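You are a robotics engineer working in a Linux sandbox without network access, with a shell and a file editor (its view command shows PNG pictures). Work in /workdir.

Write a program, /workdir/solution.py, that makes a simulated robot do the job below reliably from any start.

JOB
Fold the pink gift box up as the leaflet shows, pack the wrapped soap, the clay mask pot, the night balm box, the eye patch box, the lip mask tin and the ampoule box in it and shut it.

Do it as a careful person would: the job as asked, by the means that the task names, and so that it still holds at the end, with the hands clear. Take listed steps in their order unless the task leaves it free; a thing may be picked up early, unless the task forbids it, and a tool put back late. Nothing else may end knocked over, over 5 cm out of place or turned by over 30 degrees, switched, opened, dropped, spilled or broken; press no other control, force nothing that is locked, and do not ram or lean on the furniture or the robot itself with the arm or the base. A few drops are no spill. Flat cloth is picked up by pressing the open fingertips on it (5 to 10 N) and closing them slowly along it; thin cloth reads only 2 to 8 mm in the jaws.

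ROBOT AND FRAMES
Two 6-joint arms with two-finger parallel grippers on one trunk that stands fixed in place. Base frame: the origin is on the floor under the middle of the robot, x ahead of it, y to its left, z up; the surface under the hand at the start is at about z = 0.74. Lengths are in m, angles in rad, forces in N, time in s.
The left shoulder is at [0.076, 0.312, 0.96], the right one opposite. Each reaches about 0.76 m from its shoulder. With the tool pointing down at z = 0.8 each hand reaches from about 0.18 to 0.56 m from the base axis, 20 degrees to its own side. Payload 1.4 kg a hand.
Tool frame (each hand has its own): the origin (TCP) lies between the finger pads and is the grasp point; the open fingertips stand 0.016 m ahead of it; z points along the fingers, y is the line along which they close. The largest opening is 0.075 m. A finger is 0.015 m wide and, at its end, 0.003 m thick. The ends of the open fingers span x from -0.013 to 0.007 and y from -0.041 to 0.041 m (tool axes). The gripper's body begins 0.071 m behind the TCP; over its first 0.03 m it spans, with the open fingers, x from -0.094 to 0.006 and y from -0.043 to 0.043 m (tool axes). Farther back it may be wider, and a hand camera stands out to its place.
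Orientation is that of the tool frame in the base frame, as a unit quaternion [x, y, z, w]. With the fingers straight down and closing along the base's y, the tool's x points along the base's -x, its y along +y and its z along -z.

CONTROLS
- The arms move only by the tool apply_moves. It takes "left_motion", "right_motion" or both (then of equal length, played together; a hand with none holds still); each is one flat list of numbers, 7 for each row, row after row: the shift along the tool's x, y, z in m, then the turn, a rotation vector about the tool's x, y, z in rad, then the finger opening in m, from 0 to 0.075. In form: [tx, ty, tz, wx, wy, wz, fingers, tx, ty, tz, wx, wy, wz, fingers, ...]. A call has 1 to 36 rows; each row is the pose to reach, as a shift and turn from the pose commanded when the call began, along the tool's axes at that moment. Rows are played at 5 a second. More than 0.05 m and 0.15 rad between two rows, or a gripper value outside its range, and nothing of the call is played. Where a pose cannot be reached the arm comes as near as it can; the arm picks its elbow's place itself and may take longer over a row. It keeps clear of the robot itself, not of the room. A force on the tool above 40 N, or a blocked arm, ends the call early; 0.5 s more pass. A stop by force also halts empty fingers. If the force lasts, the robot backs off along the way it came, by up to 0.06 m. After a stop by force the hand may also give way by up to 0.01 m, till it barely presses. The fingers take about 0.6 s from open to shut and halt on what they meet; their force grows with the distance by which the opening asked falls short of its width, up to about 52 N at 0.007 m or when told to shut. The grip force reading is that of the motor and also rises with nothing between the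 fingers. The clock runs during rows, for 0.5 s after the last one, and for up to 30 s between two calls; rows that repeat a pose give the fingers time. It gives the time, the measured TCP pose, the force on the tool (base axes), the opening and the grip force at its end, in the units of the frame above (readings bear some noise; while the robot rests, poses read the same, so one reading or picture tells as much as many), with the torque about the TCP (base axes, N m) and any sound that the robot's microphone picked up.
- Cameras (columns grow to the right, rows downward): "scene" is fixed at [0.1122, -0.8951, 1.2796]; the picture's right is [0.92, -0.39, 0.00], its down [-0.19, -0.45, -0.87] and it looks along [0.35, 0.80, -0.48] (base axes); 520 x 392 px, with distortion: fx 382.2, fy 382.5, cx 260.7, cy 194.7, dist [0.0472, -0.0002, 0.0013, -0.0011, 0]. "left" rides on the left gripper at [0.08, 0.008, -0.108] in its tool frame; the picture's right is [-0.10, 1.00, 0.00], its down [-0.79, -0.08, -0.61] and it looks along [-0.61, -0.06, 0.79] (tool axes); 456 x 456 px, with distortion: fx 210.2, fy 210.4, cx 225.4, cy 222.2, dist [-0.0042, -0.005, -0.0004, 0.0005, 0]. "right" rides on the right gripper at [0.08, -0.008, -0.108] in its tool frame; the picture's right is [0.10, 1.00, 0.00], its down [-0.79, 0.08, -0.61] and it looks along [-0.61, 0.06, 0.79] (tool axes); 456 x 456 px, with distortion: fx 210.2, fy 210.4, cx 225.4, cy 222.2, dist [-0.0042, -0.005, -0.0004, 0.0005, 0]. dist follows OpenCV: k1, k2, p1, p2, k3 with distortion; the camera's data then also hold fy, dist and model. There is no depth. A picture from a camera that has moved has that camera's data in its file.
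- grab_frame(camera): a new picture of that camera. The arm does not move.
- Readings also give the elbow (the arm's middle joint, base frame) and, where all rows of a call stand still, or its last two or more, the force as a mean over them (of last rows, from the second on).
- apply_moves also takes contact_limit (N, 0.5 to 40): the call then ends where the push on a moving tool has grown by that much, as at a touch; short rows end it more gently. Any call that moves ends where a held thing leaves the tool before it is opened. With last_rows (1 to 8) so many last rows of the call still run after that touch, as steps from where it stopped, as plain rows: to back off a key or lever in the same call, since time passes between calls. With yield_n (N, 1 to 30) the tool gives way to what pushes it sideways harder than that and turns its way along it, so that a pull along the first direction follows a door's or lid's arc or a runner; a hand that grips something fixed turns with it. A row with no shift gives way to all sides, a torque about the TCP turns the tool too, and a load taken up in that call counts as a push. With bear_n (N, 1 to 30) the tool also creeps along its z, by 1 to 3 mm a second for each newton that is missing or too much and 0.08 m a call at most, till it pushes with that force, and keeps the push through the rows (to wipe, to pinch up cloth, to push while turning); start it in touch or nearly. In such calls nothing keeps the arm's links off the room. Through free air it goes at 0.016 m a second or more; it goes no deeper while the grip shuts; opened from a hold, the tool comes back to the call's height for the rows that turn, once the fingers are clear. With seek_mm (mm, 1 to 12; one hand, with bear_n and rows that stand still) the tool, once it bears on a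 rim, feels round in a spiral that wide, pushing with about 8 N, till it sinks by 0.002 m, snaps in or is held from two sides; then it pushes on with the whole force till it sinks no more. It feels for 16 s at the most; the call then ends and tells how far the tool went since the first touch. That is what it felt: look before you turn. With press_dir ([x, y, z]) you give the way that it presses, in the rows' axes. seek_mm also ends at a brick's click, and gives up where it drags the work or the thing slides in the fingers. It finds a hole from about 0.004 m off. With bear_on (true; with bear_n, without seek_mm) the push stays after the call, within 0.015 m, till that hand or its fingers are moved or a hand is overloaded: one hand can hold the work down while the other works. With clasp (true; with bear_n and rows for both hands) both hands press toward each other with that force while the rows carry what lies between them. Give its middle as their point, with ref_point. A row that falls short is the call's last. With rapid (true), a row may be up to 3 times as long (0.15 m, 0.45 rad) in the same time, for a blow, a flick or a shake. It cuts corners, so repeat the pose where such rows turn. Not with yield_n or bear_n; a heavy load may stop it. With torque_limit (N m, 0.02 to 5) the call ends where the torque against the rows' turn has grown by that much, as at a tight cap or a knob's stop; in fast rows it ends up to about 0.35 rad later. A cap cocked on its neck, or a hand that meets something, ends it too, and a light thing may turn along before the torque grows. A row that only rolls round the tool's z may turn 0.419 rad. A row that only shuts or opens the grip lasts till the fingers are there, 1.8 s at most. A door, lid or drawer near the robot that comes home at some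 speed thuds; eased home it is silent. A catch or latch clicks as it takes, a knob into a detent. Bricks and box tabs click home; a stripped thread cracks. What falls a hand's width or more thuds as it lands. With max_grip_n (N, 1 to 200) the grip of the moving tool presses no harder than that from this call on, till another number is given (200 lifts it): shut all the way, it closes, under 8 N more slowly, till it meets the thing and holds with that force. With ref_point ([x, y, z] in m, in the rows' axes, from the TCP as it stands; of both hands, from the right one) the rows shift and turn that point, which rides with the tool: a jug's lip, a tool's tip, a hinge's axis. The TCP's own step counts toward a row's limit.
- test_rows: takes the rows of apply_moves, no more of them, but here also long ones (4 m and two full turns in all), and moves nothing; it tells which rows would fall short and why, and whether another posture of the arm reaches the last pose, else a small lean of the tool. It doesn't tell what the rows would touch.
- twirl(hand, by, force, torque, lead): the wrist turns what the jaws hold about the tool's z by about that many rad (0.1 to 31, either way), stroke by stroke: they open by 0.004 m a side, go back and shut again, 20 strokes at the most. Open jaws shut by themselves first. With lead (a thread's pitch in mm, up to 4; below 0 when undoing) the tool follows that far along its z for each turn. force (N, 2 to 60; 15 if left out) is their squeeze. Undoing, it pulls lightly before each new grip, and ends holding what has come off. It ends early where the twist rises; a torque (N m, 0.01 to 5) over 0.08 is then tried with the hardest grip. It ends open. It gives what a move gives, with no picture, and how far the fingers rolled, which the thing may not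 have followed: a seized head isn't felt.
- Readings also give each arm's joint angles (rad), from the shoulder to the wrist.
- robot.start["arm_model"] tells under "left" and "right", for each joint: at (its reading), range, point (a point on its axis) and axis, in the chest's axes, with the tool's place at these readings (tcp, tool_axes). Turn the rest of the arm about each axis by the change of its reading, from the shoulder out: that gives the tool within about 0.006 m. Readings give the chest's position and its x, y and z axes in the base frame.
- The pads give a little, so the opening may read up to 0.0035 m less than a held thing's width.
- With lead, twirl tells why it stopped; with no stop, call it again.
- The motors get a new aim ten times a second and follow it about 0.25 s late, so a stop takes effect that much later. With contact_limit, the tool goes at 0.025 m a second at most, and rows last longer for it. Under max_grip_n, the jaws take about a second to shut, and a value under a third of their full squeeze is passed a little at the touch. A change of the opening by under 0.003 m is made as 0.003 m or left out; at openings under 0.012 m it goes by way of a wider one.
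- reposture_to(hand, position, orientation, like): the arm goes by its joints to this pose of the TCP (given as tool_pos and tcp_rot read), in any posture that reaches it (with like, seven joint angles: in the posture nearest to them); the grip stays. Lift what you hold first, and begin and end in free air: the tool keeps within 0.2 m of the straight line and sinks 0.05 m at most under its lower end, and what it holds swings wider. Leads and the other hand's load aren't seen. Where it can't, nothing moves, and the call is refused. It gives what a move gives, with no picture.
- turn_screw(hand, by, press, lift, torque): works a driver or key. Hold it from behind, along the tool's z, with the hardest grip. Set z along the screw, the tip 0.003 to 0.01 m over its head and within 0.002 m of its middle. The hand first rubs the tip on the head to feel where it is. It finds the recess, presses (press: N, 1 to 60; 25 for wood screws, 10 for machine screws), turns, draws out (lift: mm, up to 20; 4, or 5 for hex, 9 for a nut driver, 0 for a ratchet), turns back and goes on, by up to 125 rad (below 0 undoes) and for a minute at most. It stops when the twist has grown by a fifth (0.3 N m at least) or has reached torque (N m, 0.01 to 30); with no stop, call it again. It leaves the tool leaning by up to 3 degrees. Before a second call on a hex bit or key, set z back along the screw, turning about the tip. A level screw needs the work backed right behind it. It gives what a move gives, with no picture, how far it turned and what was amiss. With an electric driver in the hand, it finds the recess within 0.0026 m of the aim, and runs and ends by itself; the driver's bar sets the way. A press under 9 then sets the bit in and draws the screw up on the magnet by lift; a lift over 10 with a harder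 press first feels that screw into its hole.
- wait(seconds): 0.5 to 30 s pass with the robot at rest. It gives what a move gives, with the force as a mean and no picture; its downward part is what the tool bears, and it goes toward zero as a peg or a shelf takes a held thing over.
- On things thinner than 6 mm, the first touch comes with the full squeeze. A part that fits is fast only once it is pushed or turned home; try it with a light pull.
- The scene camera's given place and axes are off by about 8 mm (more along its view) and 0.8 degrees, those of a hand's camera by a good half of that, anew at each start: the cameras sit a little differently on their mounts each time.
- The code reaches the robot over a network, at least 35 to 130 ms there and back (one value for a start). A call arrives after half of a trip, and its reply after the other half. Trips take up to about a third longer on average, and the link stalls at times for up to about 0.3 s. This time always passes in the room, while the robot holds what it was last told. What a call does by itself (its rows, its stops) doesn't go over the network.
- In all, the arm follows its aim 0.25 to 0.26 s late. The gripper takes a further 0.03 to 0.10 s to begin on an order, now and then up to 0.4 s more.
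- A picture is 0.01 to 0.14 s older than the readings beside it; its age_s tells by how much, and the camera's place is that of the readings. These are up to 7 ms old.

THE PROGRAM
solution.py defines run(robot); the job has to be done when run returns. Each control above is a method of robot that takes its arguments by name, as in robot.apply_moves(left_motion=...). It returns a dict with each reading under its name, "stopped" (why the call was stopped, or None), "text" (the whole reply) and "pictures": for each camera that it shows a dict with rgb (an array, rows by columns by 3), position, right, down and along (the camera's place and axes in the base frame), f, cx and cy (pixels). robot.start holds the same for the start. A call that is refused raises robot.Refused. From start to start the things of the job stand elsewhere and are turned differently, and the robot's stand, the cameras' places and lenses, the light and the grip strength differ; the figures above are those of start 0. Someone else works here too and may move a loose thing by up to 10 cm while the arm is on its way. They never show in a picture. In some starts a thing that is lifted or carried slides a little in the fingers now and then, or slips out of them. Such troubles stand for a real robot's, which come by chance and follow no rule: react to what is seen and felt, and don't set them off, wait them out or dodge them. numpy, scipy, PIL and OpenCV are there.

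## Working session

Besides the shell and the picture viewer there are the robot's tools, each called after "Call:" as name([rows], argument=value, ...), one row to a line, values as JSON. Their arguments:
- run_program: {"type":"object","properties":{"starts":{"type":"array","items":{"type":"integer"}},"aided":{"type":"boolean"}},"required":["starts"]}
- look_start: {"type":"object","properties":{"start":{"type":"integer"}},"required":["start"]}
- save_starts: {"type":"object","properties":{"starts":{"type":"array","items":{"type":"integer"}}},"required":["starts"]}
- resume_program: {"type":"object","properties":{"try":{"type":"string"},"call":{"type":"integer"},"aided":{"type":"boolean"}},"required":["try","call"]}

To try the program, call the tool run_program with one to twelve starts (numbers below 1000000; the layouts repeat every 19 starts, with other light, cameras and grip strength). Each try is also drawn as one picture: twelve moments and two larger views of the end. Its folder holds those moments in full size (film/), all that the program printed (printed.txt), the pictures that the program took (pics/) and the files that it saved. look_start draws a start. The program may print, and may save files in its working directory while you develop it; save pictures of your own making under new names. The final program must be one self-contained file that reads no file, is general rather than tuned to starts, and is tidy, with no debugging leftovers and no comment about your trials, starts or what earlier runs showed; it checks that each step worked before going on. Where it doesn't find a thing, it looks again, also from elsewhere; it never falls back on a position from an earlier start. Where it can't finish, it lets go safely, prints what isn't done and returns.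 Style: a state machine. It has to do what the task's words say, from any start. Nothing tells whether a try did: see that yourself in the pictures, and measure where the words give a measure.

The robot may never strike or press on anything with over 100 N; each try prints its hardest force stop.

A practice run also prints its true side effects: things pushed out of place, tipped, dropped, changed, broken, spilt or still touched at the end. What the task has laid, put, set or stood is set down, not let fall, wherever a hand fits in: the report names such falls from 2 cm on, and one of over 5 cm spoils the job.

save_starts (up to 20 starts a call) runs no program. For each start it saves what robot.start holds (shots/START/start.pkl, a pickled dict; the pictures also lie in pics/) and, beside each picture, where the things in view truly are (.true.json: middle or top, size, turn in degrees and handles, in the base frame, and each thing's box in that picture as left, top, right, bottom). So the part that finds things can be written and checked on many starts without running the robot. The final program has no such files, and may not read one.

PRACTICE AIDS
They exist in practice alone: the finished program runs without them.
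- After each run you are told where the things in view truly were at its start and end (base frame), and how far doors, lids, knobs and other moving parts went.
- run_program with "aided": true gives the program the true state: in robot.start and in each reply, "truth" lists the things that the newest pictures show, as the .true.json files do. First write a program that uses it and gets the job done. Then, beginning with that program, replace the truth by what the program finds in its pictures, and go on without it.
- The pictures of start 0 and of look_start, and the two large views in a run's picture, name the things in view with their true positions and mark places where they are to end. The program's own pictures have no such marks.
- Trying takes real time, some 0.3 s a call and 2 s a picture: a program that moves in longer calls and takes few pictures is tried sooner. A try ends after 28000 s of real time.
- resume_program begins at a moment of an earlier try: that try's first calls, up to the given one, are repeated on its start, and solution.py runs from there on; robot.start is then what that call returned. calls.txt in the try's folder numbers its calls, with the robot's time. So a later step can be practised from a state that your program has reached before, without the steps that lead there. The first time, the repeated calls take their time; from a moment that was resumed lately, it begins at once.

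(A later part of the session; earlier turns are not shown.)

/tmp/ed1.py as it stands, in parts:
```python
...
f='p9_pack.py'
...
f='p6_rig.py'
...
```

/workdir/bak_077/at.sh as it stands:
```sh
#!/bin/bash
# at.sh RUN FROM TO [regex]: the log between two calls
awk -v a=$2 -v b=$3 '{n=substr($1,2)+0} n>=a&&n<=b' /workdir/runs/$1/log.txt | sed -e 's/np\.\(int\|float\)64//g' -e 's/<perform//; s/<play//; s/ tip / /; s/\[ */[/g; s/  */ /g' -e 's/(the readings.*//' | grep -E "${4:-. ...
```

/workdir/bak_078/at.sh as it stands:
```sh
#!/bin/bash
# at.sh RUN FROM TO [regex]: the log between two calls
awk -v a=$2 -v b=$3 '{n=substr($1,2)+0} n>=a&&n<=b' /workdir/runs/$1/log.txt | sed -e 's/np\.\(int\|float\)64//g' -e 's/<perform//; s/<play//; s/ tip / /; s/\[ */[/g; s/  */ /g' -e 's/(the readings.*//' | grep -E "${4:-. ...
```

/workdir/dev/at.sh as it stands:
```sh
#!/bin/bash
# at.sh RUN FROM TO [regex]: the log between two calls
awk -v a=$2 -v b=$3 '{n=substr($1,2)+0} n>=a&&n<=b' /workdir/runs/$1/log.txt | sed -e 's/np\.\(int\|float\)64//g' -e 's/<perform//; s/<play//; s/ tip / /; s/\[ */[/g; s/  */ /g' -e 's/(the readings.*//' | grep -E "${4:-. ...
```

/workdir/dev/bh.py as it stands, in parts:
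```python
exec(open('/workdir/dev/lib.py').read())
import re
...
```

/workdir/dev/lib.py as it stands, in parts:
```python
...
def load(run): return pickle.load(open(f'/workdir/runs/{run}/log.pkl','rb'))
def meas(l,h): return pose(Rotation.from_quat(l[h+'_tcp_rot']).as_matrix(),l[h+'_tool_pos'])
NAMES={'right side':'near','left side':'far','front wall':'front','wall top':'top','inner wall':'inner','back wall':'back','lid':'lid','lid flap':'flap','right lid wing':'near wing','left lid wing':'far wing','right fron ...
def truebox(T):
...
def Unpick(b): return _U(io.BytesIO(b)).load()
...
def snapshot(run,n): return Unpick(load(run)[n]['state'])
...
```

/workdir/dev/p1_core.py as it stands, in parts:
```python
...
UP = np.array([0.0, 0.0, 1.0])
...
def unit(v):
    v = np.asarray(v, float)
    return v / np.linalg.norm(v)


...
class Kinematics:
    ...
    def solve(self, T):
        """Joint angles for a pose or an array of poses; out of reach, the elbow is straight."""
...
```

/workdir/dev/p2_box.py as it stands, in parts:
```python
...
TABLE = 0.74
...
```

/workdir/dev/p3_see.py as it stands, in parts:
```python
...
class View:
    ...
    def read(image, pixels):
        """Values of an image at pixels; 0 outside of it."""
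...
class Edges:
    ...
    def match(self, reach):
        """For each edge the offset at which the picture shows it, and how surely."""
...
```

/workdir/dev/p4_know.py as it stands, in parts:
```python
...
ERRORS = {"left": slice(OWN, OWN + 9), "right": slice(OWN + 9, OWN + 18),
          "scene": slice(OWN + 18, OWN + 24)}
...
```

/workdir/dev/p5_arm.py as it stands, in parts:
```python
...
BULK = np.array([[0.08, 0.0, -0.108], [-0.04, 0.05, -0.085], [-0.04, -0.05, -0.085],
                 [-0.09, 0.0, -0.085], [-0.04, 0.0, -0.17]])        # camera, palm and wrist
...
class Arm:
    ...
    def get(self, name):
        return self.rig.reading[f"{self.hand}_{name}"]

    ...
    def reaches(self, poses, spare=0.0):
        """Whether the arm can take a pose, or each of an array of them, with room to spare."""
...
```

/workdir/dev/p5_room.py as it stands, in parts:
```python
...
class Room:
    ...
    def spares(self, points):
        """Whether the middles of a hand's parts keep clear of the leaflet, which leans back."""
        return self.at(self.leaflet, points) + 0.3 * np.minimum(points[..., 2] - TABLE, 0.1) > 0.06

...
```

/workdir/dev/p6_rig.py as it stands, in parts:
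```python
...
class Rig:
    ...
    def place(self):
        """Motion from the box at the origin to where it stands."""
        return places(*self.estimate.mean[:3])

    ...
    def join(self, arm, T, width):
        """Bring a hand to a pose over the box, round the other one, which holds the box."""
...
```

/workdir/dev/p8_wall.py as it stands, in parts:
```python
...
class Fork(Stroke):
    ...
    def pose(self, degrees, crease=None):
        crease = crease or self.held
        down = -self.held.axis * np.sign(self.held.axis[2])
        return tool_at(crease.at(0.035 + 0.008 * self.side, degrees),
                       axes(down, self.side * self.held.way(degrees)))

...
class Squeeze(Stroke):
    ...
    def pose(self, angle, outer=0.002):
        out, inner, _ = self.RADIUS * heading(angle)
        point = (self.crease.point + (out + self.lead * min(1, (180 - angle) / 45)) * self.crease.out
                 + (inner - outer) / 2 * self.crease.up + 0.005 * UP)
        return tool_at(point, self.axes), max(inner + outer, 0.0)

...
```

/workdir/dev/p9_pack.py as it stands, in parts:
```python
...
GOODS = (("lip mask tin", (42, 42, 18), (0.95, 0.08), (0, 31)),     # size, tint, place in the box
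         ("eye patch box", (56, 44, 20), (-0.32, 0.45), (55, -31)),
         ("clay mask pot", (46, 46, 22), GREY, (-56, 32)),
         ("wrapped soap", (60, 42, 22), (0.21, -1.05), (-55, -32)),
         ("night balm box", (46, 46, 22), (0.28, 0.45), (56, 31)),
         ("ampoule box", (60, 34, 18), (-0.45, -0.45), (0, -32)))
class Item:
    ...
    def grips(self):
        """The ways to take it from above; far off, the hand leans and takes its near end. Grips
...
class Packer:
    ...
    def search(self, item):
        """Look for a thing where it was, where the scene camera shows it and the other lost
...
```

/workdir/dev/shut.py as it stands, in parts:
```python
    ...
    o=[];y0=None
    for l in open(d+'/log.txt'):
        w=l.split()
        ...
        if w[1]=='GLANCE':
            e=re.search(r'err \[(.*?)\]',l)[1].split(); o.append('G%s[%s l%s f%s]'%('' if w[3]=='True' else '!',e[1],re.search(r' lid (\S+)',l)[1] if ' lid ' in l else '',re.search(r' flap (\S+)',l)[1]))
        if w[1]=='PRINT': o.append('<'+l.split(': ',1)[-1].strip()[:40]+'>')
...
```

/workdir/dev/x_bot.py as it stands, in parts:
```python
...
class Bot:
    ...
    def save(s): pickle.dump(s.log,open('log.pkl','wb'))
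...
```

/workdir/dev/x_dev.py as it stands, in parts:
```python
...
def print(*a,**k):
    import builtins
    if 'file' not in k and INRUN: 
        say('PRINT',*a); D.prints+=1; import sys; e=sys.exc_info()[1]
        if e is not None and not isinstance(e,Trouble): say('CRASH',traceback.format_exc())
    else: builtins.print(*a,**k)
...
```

```bash
cd /workdir; cat > /tmp/cl.py <<'E'
exec(open('/workdir/dev/lib.py').read())
import re
for d in sorted(glob.glob('/workdir/runs/%s_start*'%sys.argv[1])):
    run=d.split('/')[-1]; lines=open(d+'/log.txt').read().split('\n'); out=[]
    ks=[i for i,l in enumerate(lines) if 'STROKE Clamp' in l and 'STROKE' in l]
    for i in ks:
        j=next(k for k in range(i+1,len(lines)) if 'TURN' in lines[k] or 'STROKE' in lines[k] or 'FIN' in lines[k])
        if 'STROKE' in lines[j]: continue
        w='nw' if 'near wing' in lines[i] else 'fw'
        v=[int(m[1]) for l in lines[i:j] for m in [re.search(w+r'=(\d+)',l)] if m]
        look=next((l for l in lines[j:] if ' LOOK ' in l),''); m=re.search(w+r' (\d+/\d+)',look)
        out.append(f"{w}{lines[i].split(']')[1].replace(' ','')} {v[0] if v else 0}>{max(v,default=0)}>{m and m[1]}")
    print(run[9:],' | '.join(out))
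E
python3 /tmp/cl.py 079; python3 /tmp/cl.py 078
```

```text
38 nw(-1,0) 63>142>81/79 | nw(-1,12) 79>172>97/94 | fw(-1,0) 71>172>96/93
39 nw(-1,0) 70>103>76/73 | nw(-1,0) 73>97>76/73 | nw(-1,0) 73>142>84/81 | nw(-1,0) 81>169>99/95 | fw(1,0) 70>172>93/93
40 nw(-1,0) 64>138>81/78 | nw(-1,0) 78>143>85/82 | nw(-1,0) 82>164>96/93 | fw(1,0) 71>172>96/93
43 nw(1,-12) 69>172>98/94 | fw(-1,0) 70>172>98/94
44 nw(1,0) 70>105>71/70 | nw(1,0) 70>137>80/78 | nw(1,-12) 78>167>95/92 | fw(-1,0) 71>109>72/71 | fw(1,0) 71>105>76/75 | fw(1,0) 75>172>96/94
45 nw(1,-12) 69>172>97/94 | fw(-1,0) 70>172>98/95
46 nw(-1,-12) 69>172>96/93 | fw(1,0) 71>172>96/94
47 nw(-1,0) 64>97>69/68 | nw(-1,12) 68>145>82/81 | nw(-1,12) 81>152>89/88 | nw(1,0) 88>172>100/96 | fw(-1,0) 71>172>97/95
48 nw(-1,0) 70>102>75/72 | nw(-1,-12) 72>172>97/93 | fw(1,0) 71>172>96/94
49 nw(1,-12) 69>172>97/94 | fw(-1,0) 70>172>98/95
51 nw(-1,0) 64>143>82/81 | nw(-1,12) 81>172>98/96 | fw(1,0) 71>172>97/94
53 nw(-1,0) 64>117>73/72 | nw(-1,0) 72>122>77/76 | nw(-1,24) 76>172>96/94 | fw(1,0) 72>97>75/74 | fw(1,0) 74>172>97/94
21 nw(-1,0) 69>153>89/86 | nw(-1,0) 86>172>99/96 | fw(1,0) 70>132>77/77 | fw(1,0) 77>172>97/94
22 nw(1,0) 70>172>97/94 | fw(-1,0) 70>172>97/94
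23 nw(1,12) 63>118>76/73 | nw(-1,0) 72>110>77/74 | nw(1,0) 74>162>94/89 | fw(1,0) 69>172>96/94
26 nw(-1,12) 64>172>94/92 | fw(1,0) 71>172>98/94
27 nw(1,0) 64>146>85/82 | nw(1,0) 82>172>99/95 | fw(1,0) 71>172>97/94
30 nw(-1,12) 64>98>66/65 | nw(-1,24) 65>100>67/66 | nw(-1,0) 66>92>68/66 | nw(1,0) 66>85>68/66 | nw(1,0) 66>94>68/66 | nw(-1,0) 66>92>67/66 | nw(-1,0) 66>100>67/67 | nw(-1,0) 67>99>69/68 | nw(1,0) 68>94>69/68 | nw(-1,-12) 68>100>71/69 | nw(1,0) 69>95>71/69 | nw(-1,24) 69>116>74/73 | nw(-1,12) 73>125>76/75 | nw(1,0) 75>124>78/76 | nw(1,-12) 76>138>81/78 | nw(1,0) 78>172>98/94 | fw(-1,0) 52>90>68/68 | fw(-1,0) 52>90>68/68 | fw(-1,0) 52>90>68/68 | fw(-1,0) 68>88>69/68 | fw(-1,0) 52>89>69/68 | fw(1,0) 52>93>68/68 | fw(1,0) 68>93>69/69 | fw(-1,0) 69>92>74/73 | fw(1,0) 73>96>73/73 | fw(-1,0) 73>96>76/75 | fw(1,12) 75>157>92/89
31 nw(1,0) 70>152>89/85 | nw(-1,0) 85>172>98/95 | fw(1,0) 70>172>97/95
33 nw(-1,0) 69>140>82/79 | nw(-1,0) 79>155>91/88 | fw(-1,0) 71>172>97/94
34 nw(-1,0) 63>99>69/68 | nw(-1,12) 68>150>86/84 | nw(-1,12) 84>172>98/95 | fw(1,0) 70>172>97/94
35 nw(1,-12) 69>172>98/95 | fw(-1,0) 71>172>98/95
36 nw(-1,0) 70>172>97/94 | fw(1,0) 70>156>90/88 | fw(-1,0) 85>114>88/88
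37 nw(1,-12) 70>172>96/93 | fw(-1,0) 70>172>98/95
```

```bash
cd /workdir; cat > /tmp/t.py <<'E'
exec(open('/workdir/dev/lib.py').read())
import re
for run in ['079_start44','079_start49','079_start39','078_start31','078_start34','079_start40','079_start51','079_start43','078_start35']:
    L=load(run); lines=open(f'/workdir/runs/{run}/log.txt').read().split('\n'); who={int(l.split()[0][1:]):l.split()[1] for l in lines if ' tip ' in l}
    st={int(l.split()[0][1:]):l.split()[2] for l in lines if 'STROKE' in l}
    n0=max(int(l.split()[0][1:]) for l in lines if "STROKE Clamp ['far" in l)+15; n1=min(n for n in st if st[n]=='Shut'); out=[]; last=None
    for n in range(n0,n1):
        a=L[n]['T']['left lid wing']['now']
        if last is None or abs(a-last)>0.8: out.append(f"{n}:{st[max(k for k in st if k<=n)][:3]}/{L[n]['tag'][:4]}/{who.get(n,'')[:12]} {a:.0f}"); last=a
    print(run,' | '.join(out[:12]))
E
python3 /tmp/t.py; sed -n '/^class Hoist/,/^class Nudge/p' dev/p8_wall.py
```

```text
079_start44 787:Cla/lid_/play<perform 94 | 805:Cla/lid_/press<play 90 | 806:Cla/lid_/press<play 87
079_start49 622:Cla/lid_/ 95 | 637:Cla/lid_/press<play 91 | 638:Cla/lid_/press<play 88 | 685:Hoi/back/play<perform 89 | 686:Hoi/back/play<perform 88
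079_start39 691:Cla/lid_/ 93 | 716:Cla/lid_/press<play 88 | 763:Hoi/back/play<perform 87 | 764:Hoi/back/play<perform 85 | 765:Hoi/back/play<perform 87
078_start31 605:Cla/lid_/ 95 | 618:Cla/lid_/press<play 92 | 619:Cla/lid_/press<play 87
078_start34 693:Cla/lid_/ 94 | 706:Cla/lid_/press<play 92 | 707:Cla/lid_/press<play 86
079_start40 656:Cla/lid_/ 93 | 669:Cla/lid_/press<play 91 | 670:Cla/lid_/press<play 89 | 702:Hoi/back/play<perform 88 | 703:Hoi/back/play<perform 90
079_start51 607:Cla/lid_/travel<fly 94 | 620:Cla/lid_/press<play 88
079_start43 560:Cla/lid_/ 94 | 577:Cla/lid_/press<play 91 | 622:Hoi/back/play<perform 93 | 623:Hoi/back/play<perform 92
078_start35 664:Cla/lid_/ 95 | 679:Cla/lid_/press<play 91
class Hoist(Stroke):
    """The fingers pinch a wing, which turns between them, and raise the lid and the back wall."""
    watched, outcomes = (0.0, -0.08), [choices(5.0, back=(0, 70), lid=(-10, 20))]

    def __init__(self, box, wing, pitch, last):
        self.box, self.wing, sign = box, wing, PANELS[wing].out[0]
        self.first, self.last = raised(box, "back"), last
        self.spot = [sign * 0.1235, -0.2405, 0.0]
        self.axes = (box.frame()[:3, :3] @ turn([0, 1, 0], sign * (math.pi / 2 - box.folds[wing]))
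                     @ upright(-90, pitch))

    def pose(self, back, lift=0.0):
        T = self.box.folded({"back": math.radians(back)}).frames()[self.wing]
        return tool_at(carry(T, self.spot) + lift * UP, self.axes, [0.001, 0.0, 0.009])

    def hover(self):
        return self.pose(self.first, 0.07), 0.04

    def poses(self):
        return [self.hover()[0], self.pose(self.first), self.pose(40, 0.055), self.pose(self.last)]

    def play(self, arm):
        arm.move(self.pose(self.first, 0.03), hold=1)
        arm.settle()
        arm.move(self.pose(self.first), step=0.015, hold=1)
        arm.move(width=0, hold=2, max_grip_n=4)
        arm.move(*[self.pose(a, 0.005) for a in np.linspace(self.first, self.last, 18)], hold=3)
        arm.move(*[self.pose(a, 0.005) for a in np.linspace(self.last, 40, 9)])
        arm.move(width=0.016, hold=1, max_grip_n=200)
        arm.move(shifted(arm.goal, -0.05 * self.axes[:, 2]))


def hoist_back(rig):
    return perform(rig, Hoist, {(wing, pitch, last): 0.1 * abs(pitch) + 0.25 * (82 - last)
                                for wing in ("far wing", "near wing") for pitch in (0, 12, -12, 22)
                                for last in (82, 72, 62)},
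                   rig.holds([("floor", 0.02), ("floor", 0.04)], [{"back": math.radians(78)}]),
                   arms=[rig.right])


class Nudge:
```

```bash
cd /workdir; for d in runs/078_* runs/079_*; do echo -n "${d#runs/07} "; awk '/TURN back_wall/{exit} /LOOK/{l=$0} END{print l}' $d/log.txt | grep -oE " (nw|fw|flap) [-0-9/?]+" | tr -d '\n'; awk '/TURN pack/{exit} /LOOK/{l=$0} END{print l}' $d/log.txt | grep -oE " (nw|fw) [-0-9/?]+" | tr -d '\n'; grep "STROKE Claw \['flap" $d/log.txt | cut -d']' -f2 | uniq | tr -d '\n '; echo; done; sed -n '/^class Crease/,$p' dev/p2_box.py
```

```text
8_start21  flap 52/53 nw 99/96 fw 94/92 nw 93/90 fw 94/92(1,-8,40,1.15)
8_start22  flap 52/54 nw 96/94 fw 91/90 nw 93/93 fw 91/90?(1,-8,40,1.15)
8_start23  flap 55/54 nw 92/89 fw 94/94 nw 90/89 fw 95/92(1,-8,40,1.15)
8_start26  flap 52/54 nw 95/92 fw 93/91 nw 91/92? fw 94/92(1,-8,40,1.15)
8_start27  flap 49/54 nw 98/95 fw 95/94 nw 97/95 fw 96/94(1,-8,40,1.15)
8_start30  flap 53/54 nw 97/94 fw 89/88 nw 93/94 fw 90/89(1,-8,40,1.15)
8_start31  flap 53/54 nw 98/95 fw 88/87 nw 97/94 fw 88/87(1,-8,40,1.15)
8_start33  flap 53/53 nw 91/88 fw 93/91 nw 90/88 fw 95/92(1,-8,40,1.15)
8_start34  flap 53/54 nw 97/95 fw 87/86 nw 95/92 fw 87/86(1,-8,40,1.15)
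8_start35  flap 53/53 nw 97/94 fw 92/91 nw 92/89 fw 93/91?(1,-8,40,1.15)
8_start36  flap 53/54 nw 97/94 fw 88/88 nw 96/94 fw 90/88(1,-8,40,1.15)
8_start37  flap 55/54 nw 95/92 fw 93/91 nw 94/92 fw 92/91(1,-8,40,1.15)
9_start38  flap 52/54 nw 96/94 fw 92/91 nw 96/94 fw 92/91(1,-8,40,1.15)
9_start39  flap 53/54 nw 98/95 fw 89/88 nw 96/95 fw 90/87(1,-8,40,1.15)
9_start40  flap 55/54 nw 96/93 fw 91/89 nw 95/93 fw 91/90(1,-8,40,1.15)
9_start43  flap 52/53 nw 97/94 fw 93/91 nw 96/94 fw 93/92(1,-8,40,1.15)
9_start44  flap 55/55 nw 95/92 fw 87/87 nw 95/92 fw 88/87?(1,-8,40,1.15)
9_start45  flap 53/54 nw 97/94 fw 93/92 nw 96/94 fw 91/91(1,-8,40,1.15)
9_start46  flap 52/52 nw 95/93 fw 95/94 nw 93/93 fw 95/92(1,-8,31,1.05)
9_start47  flap 52/54 nw 99/96 fw 94/92 nw 97/95 fw 93/92?(1,-8,40,1.15)
9_start48  flap 54/53 nw 96/93 fw 95/94 nw 95/93 fw 98/92(1,-8,40,1.15)
9_start49  flap 53/53 nw 96/94 fw 89/88 nw 96/94 fw 90/88(1,-8,40,1.15)
9_start51  flap 50/53 nw 98/95 fw 89/88 nw 97/95 fw 91/89(1,-8,40,1.15)
9_start53  flap 51/54 nw 97/94 fw 94/93 nw 94/94 fw 95/91(1,-8,40,1.15)
class Crease:
    """A crease of a box: a point of it, and the directions round it."""

    def __init__(self, box, name, along=0.0):
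        panel = PANELS[name]
        T = box.frames()[panel.parent]
        self.point, self.length = carry(T, panel.hinge + along * panel.axis), panel.length
        self.out, self.up, self.axis = T[:3, :3] @ panel.out, T[:3, 2], T[:3, :3] @ panel.axis

    def way(self, degrees):
        """Direction of the panel when it is folded that far."""
        return self.out * math.cos(math.radians(degrees)) + self.up * math.sin(math.radians(degrees))

    def at(self, radius, degrees):
        return self.point + radius * self.way(degrees)

    def grip(self, degrees, side, pitch=0.0):
        """Tool axes for taking the panel by its faces, over its edge."""
        return axes(-self.way(degrees), side * self.axis) @ turn([0, 1, 0], math.radians(pitch))


def first_hit(frames, origin, rays):
    """Number of the panel that each ray meets first, or -1."""
    nearest, hit = np.full(len(rays), np.inf), np.full(len(rays), -1)
    for k, (name, T) in enumerate(frames.items()):
        panel = PANELS[name]
        start, ways = carry(inverse(T), origin), rays @ T[:3, :3]
        depth = -start[2] / np.where(np.abs(ways[:, 2]) < 1e-9, 1e-9, ways[:, 2])
        inside = ((start + depth[:, None] * ways) @ panel.normals.T <= panel.limits).all(1)
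        inside &= (depth > 0) & (depth < nearest)
        nearest[inside], hit[inside] = depth[inside], k
    return hit
```

```bash
cd /workdir; for d in runs/078_* runs/079_*; do echo -n "${d#runs/07} "; awk '/STROKE Hoist/{n++; if(n==2) printf "%s", substr($0,index($0,"(")); p=1} /TURN pack/{exit} p&&n>=2&&/ tip /{if(match($0,/nw=[0-9]+/)) a=a" "substr($0,RSTART+3,RLENGTH-3); if(match($0,/fw=[0-9]+/)) b=b" "substr($0,RSTART+3,RLENGTH-3)} END{print " N" a " F" b}' $d/log.txt | cut -c1-130; done
```

```text
8_start21 ('near wing', 12, 82) N 96 96 96 96 100 94 90 90 90 90 90 90 90 90 F 92 92 92 92 92 92 92 92 92 92 92 92 92 92
8_start22 ('near wing', 0, 82) N 94 94 94 94 96 93 94 93 93 93 93 93 93 93 F 90 90
8_start23 ('far wing', 12, 82) N 89 89 F 94 94 94 94 91 93 92 92 92 92 92 92 92
8_start26 ('far wing', 12, 82) N 92 F 91 91 91 92 92 92 92 92 92 92 92 92 92
8_start27 ('far wing', 12, 82) N 95 95 F 94 94 94 94 94 91 94 94 94 94 94 94 94 94
8_start30 ('far wing', 22, 82) N 94 94 F 88 88 88 88 89 90 90 89 89 89 89 89 89 89
8_start31 ('near wing', 12, 82) N 95 95 95 98 93 94 94 94 94 94 94 94 94 F 87 87
8_start33 ('far wing', 22, 82) N 88 88 F 91 91 91 93 92 92 92 92 92 92 92 92 92
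8_start34 ('near wing', 12, 82) N 95 95 95 95 97 90 92 92 92 92 92 92 92 92 F 86 86
8_start35 ('near wing', 0, 82) N 94 94 94 94 97 92 89 89 89 89 89 89 89 89 F 91
8_start36 ('far wing', 22, 82) N 94 94 F 88 88 88 88 86 88 88 88 88 88 88 88 88 88
8_start37 ('far wing', 22, 82) N 92 92 F 91 91 92 92 91 91 91 91 91 91 91 91
9_start38 ('far wing', 22, 82) N 94 94 F 91 91 91 91 90 91 91 91 91 91 91 91 91
9_start39 ('far wing', 22, 82) N 95 95 F 88 88 88 87 85 87 87 87 87 87 87 87 87
9_start40 ('far wing', 0, 82) N 93 93 F 89 89 90 88 90 90 90 90 90 90 90 90
9_start43 ('far wing', 0, 82) N 94 94 F 91 91 91 93 92 92 92 92 92 92 92 92 92
9_start44 ('near wing', 0, 82) N 92 92 92 95 92 92 92 92 92 92 92 92 92 F 87 87
9_start45 ('far wing', 0, 82) N 94 94 F 92 92 92 92 91 91 91 91 91 91 91 91
9_start46 ('far wing', 12, 82) N 93 93 F 94 94 94 94 92 92 92 92 92 92 92 92 92
9_start47 ('near wing', 12, 82) N 96 96 96 99 92 95 95 95 95 95 95 95 95 F 92 92
9_start48 ('far wing', 12, 82) N 93 93 F 94 94 94 94 93 92 92 92 92 92 92 92 92
9_start49 ('far wing', 0, 82) N 94 94 F 88 88 88 88 89 88 88 88 88 88 88 88 88
9_start51 ('far wing', 22, 82) N 95 95 F 88 88 88 88 88 89 89 89 89 89 89 89 89
9_start53 ('far wing', 12, 82) N 94 94 F 93 93 93 93 91 91 91 91 91 91 91 91 91
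```

```bash
cd /workdir; grep -n "FETCH night" runs/079_start39/log.txt | cut -c1-100; n=$(grep "FETCH night" runs/079_start39/log.txt | tail -1 | cut -d' ' -f1 | tr -d '#'); W=170 dev/at.sh 079_start39 $n $((n+22)) | sed -E 's/ (near|far|front|top|inner|back|lid|flap|nw|fw|nbe|fbe|nfe|ffe)=[-0-9]+//g'; W=120 dev/at.sh 079_start39 950 962
```

```text
915:#880 FETCH night balm box left (30, 0) w46 seat 56 32 0 6.0
#880 SEE deliver wra True | lip 0,-4 | eye -0,-4,-0 | cla 1,-3 | wra 0,-5,2 || wra true uvz [-56 -23 13] yaw 91 tilt 0
#880 TURN pack 7 t=1425
#880 FETCH night balm box left (30, 0) w46 seat 56 32 0 6.0
#881 travel<fly l [625 127 83] err [-2 1 1] w 67.8 g 0 F [-2 0 2] [369 -36 0 y-8 t0]
#882 SEE take nig True | nig 7,-3,1 | amp 7,-1,0 || nig true uvz [245 200 15] yaw 94 tilt 0
#883 take<fetch l [640 123 41] err [-2 0 1] w 67.8 g 0 F [-10 4 2] [369 -36 0 y-8 t0]
#884 settle<take l [644 123 41] err [2 0 1] w 67.8 g 0 F [-11 4 0] [369 -36 0 y-8 t0]
#885 settle<take l [639 125 35] err [-3 1 -5] w 67.8 g 0 F [5 -2 0] [369 -36 0 y-8 t0]
#886 SEE take nig True | nig 8,-2,-1 | amp 10,3,-1 || nig true uvz [245 200 15] yaw 94 tilt 0
#887 take<fetch l [648 125 12] err [-2 2 0] w 67.8 g 0 F [-4 1 3] [369 -36 0 y-8 t0]
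#888 take<fetch l [652 124 14] err [3 0 2] w 45.1 g 9 F [-1 1 1] [369 -36 0 y-8 t0]
#889 take<fetch l [638 125 78] err [3 0 -4] w 45.1 g 9 F [10 -2 -1] [369 -36 0 y-8 t0]
#890 travel<fly l [432 -3 78] err [-2 2 -4] w 45.1 g 9 F [6 -4 -1] [369 -36 0 y-8 t0]
#892 GLANCE good True 0.64 at 0.370 -0.040 -9 err [0.9 -2.4 -0.5] near 94/91 far 91/89 front 89/90 top 69/87 inner 111/92 back 27/24? lid -7/-1? flap 47/42 nw 96/95? fw 9
#893 set_down<deliver l [430 -13 44] err [0 0 4] w 45.3 g 9 F [0 0 4] [369 -36 0 y-8 t0]
#894 settle<set_down l [430 -14 41] err [0 -1 1] w 45.3 g 9 F [1 0 5] [369 -36 0 y-8 t0]
#895 set_down<deliver l [426 -19 15] err [-3 1 3] w 45.3 g 9 F [-6 4 7] [369 -36 0 y-8 t0]
#896 set_down<deliver l [427 -20 13] err [-3 0 1] w 51.3 g 0 F [-1 1 4] [371 -36 0 y-9 t0]
#897 set_down<deliver l [434 -7 76] err [3 -2 -6] w 51.3 g 0 F [0 0 -2] [371 -36 0 y-9 t0]
#898 SEE deliver nig False | eye -1,-11,0 | wra -5,-6,-1 || nig true uvz [53 46 13] yaw 0 tilt 0
#898 TURN pack 8 t=1450
#898 FETCH ampoule box left (30, 90) w60 seat 0 -30 0 5.3
#899 travel<fly l [630 218 83] err [-4 0 1] w 75.0 g 0 F [-9 1 0] [371 -36 0 y-9 t0]
#900 SEE take amp True | amp 5,0,0 || amp true uvz [222 291 13] yaw 104 tilt 0
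#901 take<fetch l [634 214 41] err [-4 0 1] w 75.0 g 0 F [-6 2 2] [371 -36 0 y-9 t0]
#902 settle<take l [639 214 41] err [1 0 1] w 75.0 g 0 F [-8 2 1] [371 -36 0 y-9 t0]
#950 close r [366 -74 39] err [-2 5 9] w 58.5 g 5 F [1 -5 12] [373 -21 0 y-8 t0] front=90 top=87 inner=92 back=90 lid=83
#951 close r [369 -80 98] err [2 3 -1] w 69.5 g 0 F [-1 1 -3] [373 -21 0 y-8 t0] front=90 top=87 inner=92 back=87 lid=85
#951 TURN shut 1 t=1529
#952 rise<fly l [398 89 97] err [3 -3 -3] w 0.0 g 44 F [1 0 -2] [373 -21 0 y-8 t0] front=90 top=87 inner=92 back=87 lid=
#953 travel<fly l [262 379 199] err [2 -1 -1] w 75.0 g 0 F [4 1 1] [373 -21 0 y-8 t0] near=91 far=89 back=87 lid=85 nw=9
#954 travel<fly r [358 -104 136] err [1 2 3] w 74.6 g 0 F [2 1 -1] [373 -21 0 y-8 t0] near=91 far=89 back=87 lid=85 nw=9
#956 LOOK BAD True 0.91 at 0.374 -0.021 -8 err [1.2 1.8 -0.2] near 94/91 far 91/89 front 89/90 top 71/87 inner 109/92? b
#956 SLIDE by 0 -45 0 haul
#957 travel<fly r [281 -5 107] err [0 2 5] w 39.6 g 0 F [-4 -4 0] [373 -21 0 y-8 t0] near=91 far=89 front=90 top=87 back
#958 pin<haul r [275 -16 56] err [-6 -8 23] w 38.9 g 0 F [-3 3 35] [373 -21 0 y-8 t0] near=91 far=89 front=90 top=87 bac
#959 settle<pin r [277 -13 62] err [-4 -5 30] w 39.4 g 0 F [-1 1 16] [373 -21 0 y-8 t0] near=91 far=89 front=90 top=87 b
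#959 STOP stopped in row 2 (right hand): the force on the tool passed its limit at 48 N 
#959 PRINT shut the lid: the right hand was stopped: stopped in row 2 (right hand): the force on the tool passed its lim
#960 let_go<take_turn l [261 379 199] err [0 0 0] w 75.0 g 0 F [1 0 0] [373 -21 0 y-8 t0] near=91 far=89 front=90 top=87
#961 let_go<take_turn r [274 -15 64] err [-2 -2 1] w 59.2 g 0 F [-3 1 16] [379 -22 0 y-7 t0] near=91 far=89 front=90 top
#962 travel<fly l [260 380 200] err [0 0 0] w 75.0 g 0 F [-3 -1 -2] [379 -22 0 y-7 t0] near=91 far=89 front=90 top=87 ba
```

```bash
cd /workdir; cat > /tmp/pe3.py <<'E'
exec(open('/workdir/dev/lib.py').read())
import re
rows=[]
for d in sorted(sum([glob.glob('/workdir/runs/%s_start*'%k) for k in sys.argv[1:]],[])):
    run=d.split('/')[-1]; L=load(run); f=None; lines=open(d+'/log.txt').read().split('\n')
    for i,l in enumerate(lines):
        m=re.match(r'#(\d+) FETCH (.*) (left|right) \((\d+), (\d+)\) w\d+ seat (-?\d+) (-?\d+) (-?\d+)',l)
        if ' FETCH ' in l: f=m; i0=i
        m=re.match(r'#(\d+) SEE deliver (\w+) (\w+) .*true uvz \[ *(-?\d+) +(-?\d+) +(-?\d+)\] yaw (\d+)',l)
        if m and f and 'state' in L[int(m[1])]:
            n=int(m[1]); job=Unpick(L[n]['state']); rig=job.rig; h=f[3]; arm=rig.arms[h]; it=[x for x in job.packer.items if x.name==f[2]][0]
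            if f[2] not in L[n]['fresh']: continue
            T=meas(L[n]['last'],h); x=unit(T[:3,0]*[1,1,0]); y=np.cross(UP,x); B=rig.place[:3,:3]
            e=B@np.r_[np.array([int(m[4]),int(m[5])])-[int(f[6]),int(f[7])],0]
            # where the hand really stood relative to its goal when it let go, and the glance error
            sd=[z for z in lines[i0:i] if 'set_down<deliver' in z]; er=np.array([int(v) for v in re.search(r'err \[(.*?)\]',sd[-2])[1].split()])
            gl=[z for z in lines[i0:i] if 'GLANCE' in z][-1]; ge=np.r_[[float(v) for v in re.search(r'err \[(.*?)\]',gl)[1].split()][:2],0]
            tk=[z for z in lines[i0:i] if 'take<fetch' in z]; nt=int(tk[-2].split()[0][1:]); xt=unit(meas(L[nt]['last'],h)[:3,0]*[1,1,0]); et=np.array([int(v) for v in re.search(r'err \[(.*?)\]',tk[-2])[1].split()])
            se=[z for z in lines[i0:i] if 'SEE take' in z][-1]; ms=re.search(f[2][:3]+r' (-?\d+),(-?\d+)',se.split('|',1)[1]); es=np.array([int(ms[1]),int(ms[2]),0]) if ms else np.zeros(3)
            rows.append([[g[0] for g in GOODS].index(f[2]),h=='left',int(f[4]),e@x,e@y,er@x,er[2],ge@x,et@xt,et[2],es@xt,x@B[:,1]])
r=np.array(rows); np.save('/tmp/pe3.npy',r)
print('pitch n along across | hand err x z | glance | take err x z | seen')
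for p in (0,10,20,30):
    s=r[(r[:,2]==p)|((p==30)&(r[:,2]>30))]; print(p,len(s),s[:,3:11].mean(0).round(1),s[:,3:11].std(0).round(1))
for k in range(6):
    s=r[r[:,0]==k]; print(GOODS[k][0][:4],len(s),s[:,2].mean().round(),s[:,3:11].mean(0).round(1),s[:,3:5].std(0).round(1))
A=np.c_[np.ones(len(r)),r[:,2]/10,r[:,5:10]]; c,*_=np.linalg.lstsq(A,r[:,3],rcond=None); print(c.round(2),r[:,3].std(),(r[:,3]-A@c).std())
print(np.histogram(r[:,11],[-1,-.7,.7,1])[0])
E
python3 /tmp/pe3.py 077 078 079
```

```text
pitch n along across | hand err x z | glance | take err x z | seen
0 76 [ 0.6 -0.2  0.1  0.3 -0.   0.1 -0.6 -0.2] [3.1 1.9 1.1 1.5 2.8 1.1 1.2 3.4]
10 33 [ 3.3 -1.1  0.5  0.3 -0.7 -0.6 -0.3 -2.3] [3.7 1.9 1.6 1.1 3.2 1.3 1.2 4.1]
20 86 [ 3.6 -0.7  0.2  0.1 -1.1 -0.7 -0.6 -2.7] [4.3 2.4 1.3 1.5 2.8 1.3 1.3 4. ]
30 13 [ 7.   0.2  0.4  0.4 -2.5 -1.1 -0.1 -6.9] [5.2 2.3 0.6 0.6 2.2 1.9 1.7 5.1]
lip  35 11.0 [ 2.7 -1.   0.3 -0.2  0.4 -0.5 -0.7 -0.8] [2.9 2.1]
eye  35 11.0 [ 3.8 -0.2  0.3  0.1 -1.  -0.4 -0.1 -3. ] [5.  1.7]
clay 35 11.0 [ 2.7 -0.4 -0.  -0.3 -0.8 -0.3 -0.4 -2.4] [5.6 3.1]
wrap 35 9.0 [ 3.7 -1.1  0.5  0.7 -0.  -0.1 -0.7 -2.2] [4.  1.9]
nigh 33 13.0 [ 1.6  0.1  0.3  0.8 -1.2 -0.4 -0.8 -1.5] [3.9 1.8]
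ampo 35 16.0 [ 1.4 -0.7 -0.   0.2 -1.8 -0.8 -0.5 -2. ] [3.2 2.1]
[ 1.05  1.57  0.7  -0.19  0.48 -0.81  0.63] 4.285796567512511 3.2888008559292867
[47 69 92]
```

```bash
cd /workdir; python3 - <<'E'
import numpy as np
r=np.load('/tmp/pe3.npy'); np.set_printoptions(suppress=True,precision=2)
for cols in ([5,7,8,9,10],[5,7,8,10],[5,8,9],[5,8]):
    A=np.c_[np.ones(len(r)),r[:,2]/10,r[:,cols]]; c,*_=np.linalg.lstsq(A,r[:,3],rcond=None); print(cols,c,(r[:,3]-A@c).std().round(2))
A=np.c_[np.ones(len(r)),r[:,2]/10]; c,*_=np.linalg.lstsq(A,r[:,3],rcond=None); print(c,(r[:,3]-A@c).std())
for h in (0,1):
  for p in (0,10,20,30):
    s=r[(r[:,1]==h)&((r[:,2]==p)|((p==30)&(r[:,2]>30)))]; print(h,p,len(s),s[:,3].mean().round(1),s[:,3].std().round(1),s[:,10].mean().round(1),s[:,7].mean().round(1))
E
```

```text
[5, 7, 8, 9, 10] [ 0.72  0.98  0.71  0.62 -0.84  0.29 -0.45] 2.85
[5, 7, 8, 10] [ 0.54  0.93  0.75  0.62 -0.92 -0.47] 2.87
[5, 8, 9] [ 0.99  1.24  0.64 -0.88  0.56] 3.57
[5, 8] [ 0.66  1.21  0.7  -1.02] 3.64
[0.73 1.64] 3.9480976867792155
0 0 32 0.9 3.5 -1.7 -0.2
0 10 12 2.3 3.7 -4.2 -2.3
0 20 16 5.4 6.3 -6.3 -2.5
0 30 6 10.2 3.8 -10.8 -2.7
1 0 44 0.4 2.7 0.9 0.1
1 10 21 3.9 3.6 -1.2 0.3
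1 20 70 3.2 3.6 -1.9 -0.8
1 30 7 4.3 4.6 -3.6 -2.2
```

```bash
cd /workdir; grep -E "FETCH|SLIDE|PRINT" runs/079_start53/log.txt | awk '/FETCH/{p=1} p' | cut -c1-90 | head -20; cat > /tmp/t.py <<'E'
exec(open('/workdir/dev/lib.py').read())
job=snapshot('079_start53',1049); rig=job.rig; P=job.packer
item=P.items[4]; print(rig.estimate.mean[:3],item.place[:3,3],np.degrees(math.atan2(*item.place[1::-1,0])),rig.estimate.mean[ERRORS['left']],rig.estimate.mean[ERRORS['right']])
for g in item.grips():
    if g.kind[1]>=40:
        T=item.place@g.poses; q=g.arm.kin.solve(T)
        if q[0,2]>0.3 and (T[0,:3,0]@[1,0,0])<-0.5: print(g.arm.hand,g.kind[1:],g.arm.reaches(T),q.round(2).tolist())
print(rig.left.kin.range.T)
E
python3 /tmp/t.py
```

```text
#836 FETCH lip mask tin left (20, 0) w42 seat 0 30 0 1.4
#854 FETCH eye patch box left (10, 90) w56 spot 0.40 0.08 0.0
#869 FETCH eye patch box right (0, 0) w44 seat 54 -32 0 2.7
#888 FETCH clay mask pot left (30, 0) w46 spot 0.40 0.08 0.0
#906 FETCH clay mask pot right (0, 0) w46 seat -60 32 0 2.5
#925 FETCH wrapped soap left (30, 90) w60 spot 0.40 0.08 0.0
#933 PRINT pack the goods: the left hand was stopped: stopped in row 5 (left hand): the he
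#948 FETCH wrapped soap left (30, 90) w60 spot 0.40 0.14 0.0
#964 SLIDE by 0 45 -14 haul
#975 FETCH wrapped soap left (0, 0) w42 seat -56 -30 0 1.6
#992 SLIDE by -13 0 6 haul
#1002 FETCH ampoule box left (43, 90) w60 spot 0.54 0.18 0.0
#1018 FETCH ampoule box left (0, 0) w34 seat 0 -30 0 0.0
#1035 PRINT pack the goods: the night balm box can't be brought to the box
#1049 PRINT pack the goods: the night balm box can't be brought to the box
#1060 PRINT pack the goods: the night balm box can't be brought to the box
#1071 PRINT pack the goods: the night balm box can't be brought to the box
#1082 PRINT pack the goods: the night balm box can't be brought to the box
#1093 PRINT pack the goods: the night balm box can't be brought to the box
#1104 PRINT pack the goods: the night balm box can't be brought to the box
[ 0.443 -0.034 -0.409] [0.693 0.07  0.742] -18.0 [ 0.005 -0.001  0.    -0.035  0.001 -0.019 -0.009 -0.     0.001] [ 0.001  0.001  0.003  0.028  0.008 -0.013  0.006 -0.003 -0.   ]
left (43, 0) [False  True] [[0.35, 1.31, 0.73, 0.36, 1.6, 0.03], [0.36, 1.07, 0.92, 0.4, 1.6, 0.03]]
[[-2.583 -1.536  0.035 -1.536  0.035 -2.059]
 [ 3.019  2.059  3.054  1.536  3.107  2.059]]
```

```bash
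cd /workdir; cat >> /tmp/t.py <<'E'
for g in item.grips():
    if g.kind[1]>=37 and g.arm.hand=='left':
        T=item.place@g.poses
        if (T[0,:3,0]@[1,0,0])<-0.5:
            error=rig.estimate.mean[ERRORS['left']]; q=g.arm.kin.solve(T-pose(p=error[6:])+np.eye(4))-error[:6]; bulk=T[...,:3,:3]@BULK.T+T[...,:3,3:]
            print(g.kind[1:],q[:,2],bulk[:,2].min(-1)-TABLE,rig.room.spares(bulk.swapaxes(-1,-2)).all(-1))
E
python3 /tmp/t.py | tail -3; W=130 dev/at.sh 079_start53 926 934 | sed -E 's/ (near|far|front|top|inner|back|lid|flap|nw|fw|nbe|fbe|nfe|ffe)=[-0-9]+//g'; grep -E "FETCH night|SEE take nig" runs/078_start34/log.txt | cut -c1-120; grep -h SHORT runs/079_*/log.txt runs/078_*/log.txt | cut -c1-200 | head
```

```text
(37, 0) [0.241 0.241] [0.064 0.134] [ True  True]
(40, 0) [0.241 0.506] [0.057 0.127] [ True  True]
(43, 0) [0.575 0.829] [0.05 0.12] [ True  True]
#926 travel<fly l [616 181 83] err [-6 5 1] w 74.5 g 0 F [-9 1 0] [449 -79 0 y-16 t0] nfe
#927 SEE take wra True | wra 5,-1,1 | amp 0,-2,1 || wra true uvz [99 296 15] yaw 93 tilt 0
#928 take<fetch l [622 178 44] err [-4 2 4] w 74.5 g 0 F [0 1 2] [449 -79 0 y-16 t0] back=
#929 settle<take l [627 176 39] err [1 0 -1] w 74.5 g 0 F [-9 3 1] [449 -79 0 y-16 t0] bac
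#930 SEE take wra True | wra 4,-4,0 || wra true uvz [99 296 15] yaw 93 tilt 0
#931 take<fetch l [631 172 9] err [-1 1 -3] w 74.5 g 0 F [2 -1 0] [449 -79 0 y-16 t0] back
#932 take<fetch l [634 171 9] err [2 0 -3] w 59.9 g 7 F [-10 2 1] [449 -79 0 y-16 t0] back
#933 take<fetch l [621 173 75] err [4 -1 -7] w 39.4 g 0 F [-7 1 -1] [449 -79 0 y-16 t0] ba
#933 STOP stopped in row 5 (left hand): the held thing left the tool; the commanded pose is now the measured one
#933 PRINT pack the goods: the left hand was stopped: stopped in row 5 (left hand): the held thing left the tool; the commanded po
#934 let_go<take_turn l [619 174 73] err [-2 0 -2] w 59.6 g 0 F [7 -1 0] [449 -79 0 y-16 t0] inner=
#968 FETCH night balm box left (43, 0) w46 spot 0.42 0.06 0.0
#970 SEE take nig True | nig 1,3,-1 || nig true uvz [275 185  15] yaw 73 tilt 0
#974 SEE take nig False |  || nig true uvz [275 185  15] yaw 73 tilt 0
#985 FETCH night balm box right (0, 0) w46 seat 56 34 0 4.6
#989 SEE take nig True | lip 0,0 | cla -1,-4 | nig 4,0,-0 || nig true uvz [  2 184  11] yaw 49 tilt 0
#992 SEE take nig True | nig 3,0,-0 || nig true uvz [  2 184  11] yaw 49 tilt 0
#626 SHORT an: row 1 (row 1: the arm can't take that pose from this posture; short by 0.0 m and 0.07 rad)
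#475 SHORT an: row 1 (row 1: the arm would meet the other arm; short by 0.007 m and 0.017 rad)
#751 SHORT an: row 1 (row 1: the arm can't take that pose from this posture; short by 0.0 m and 0.052 rad)
#1014 SHORT an: row 1 (row 1: the arm is stretched; short by 0.006 m and 0.0 rad)
#193 SHORT n: row 2 (row 2: the arm would meet the other arm; short by 0.003 m and 0.0 rad)
#540 SHORT an: row 1 (row 1: the arm can't take that pose from this posture; short by 0.0 m and 0.052 rad)
```

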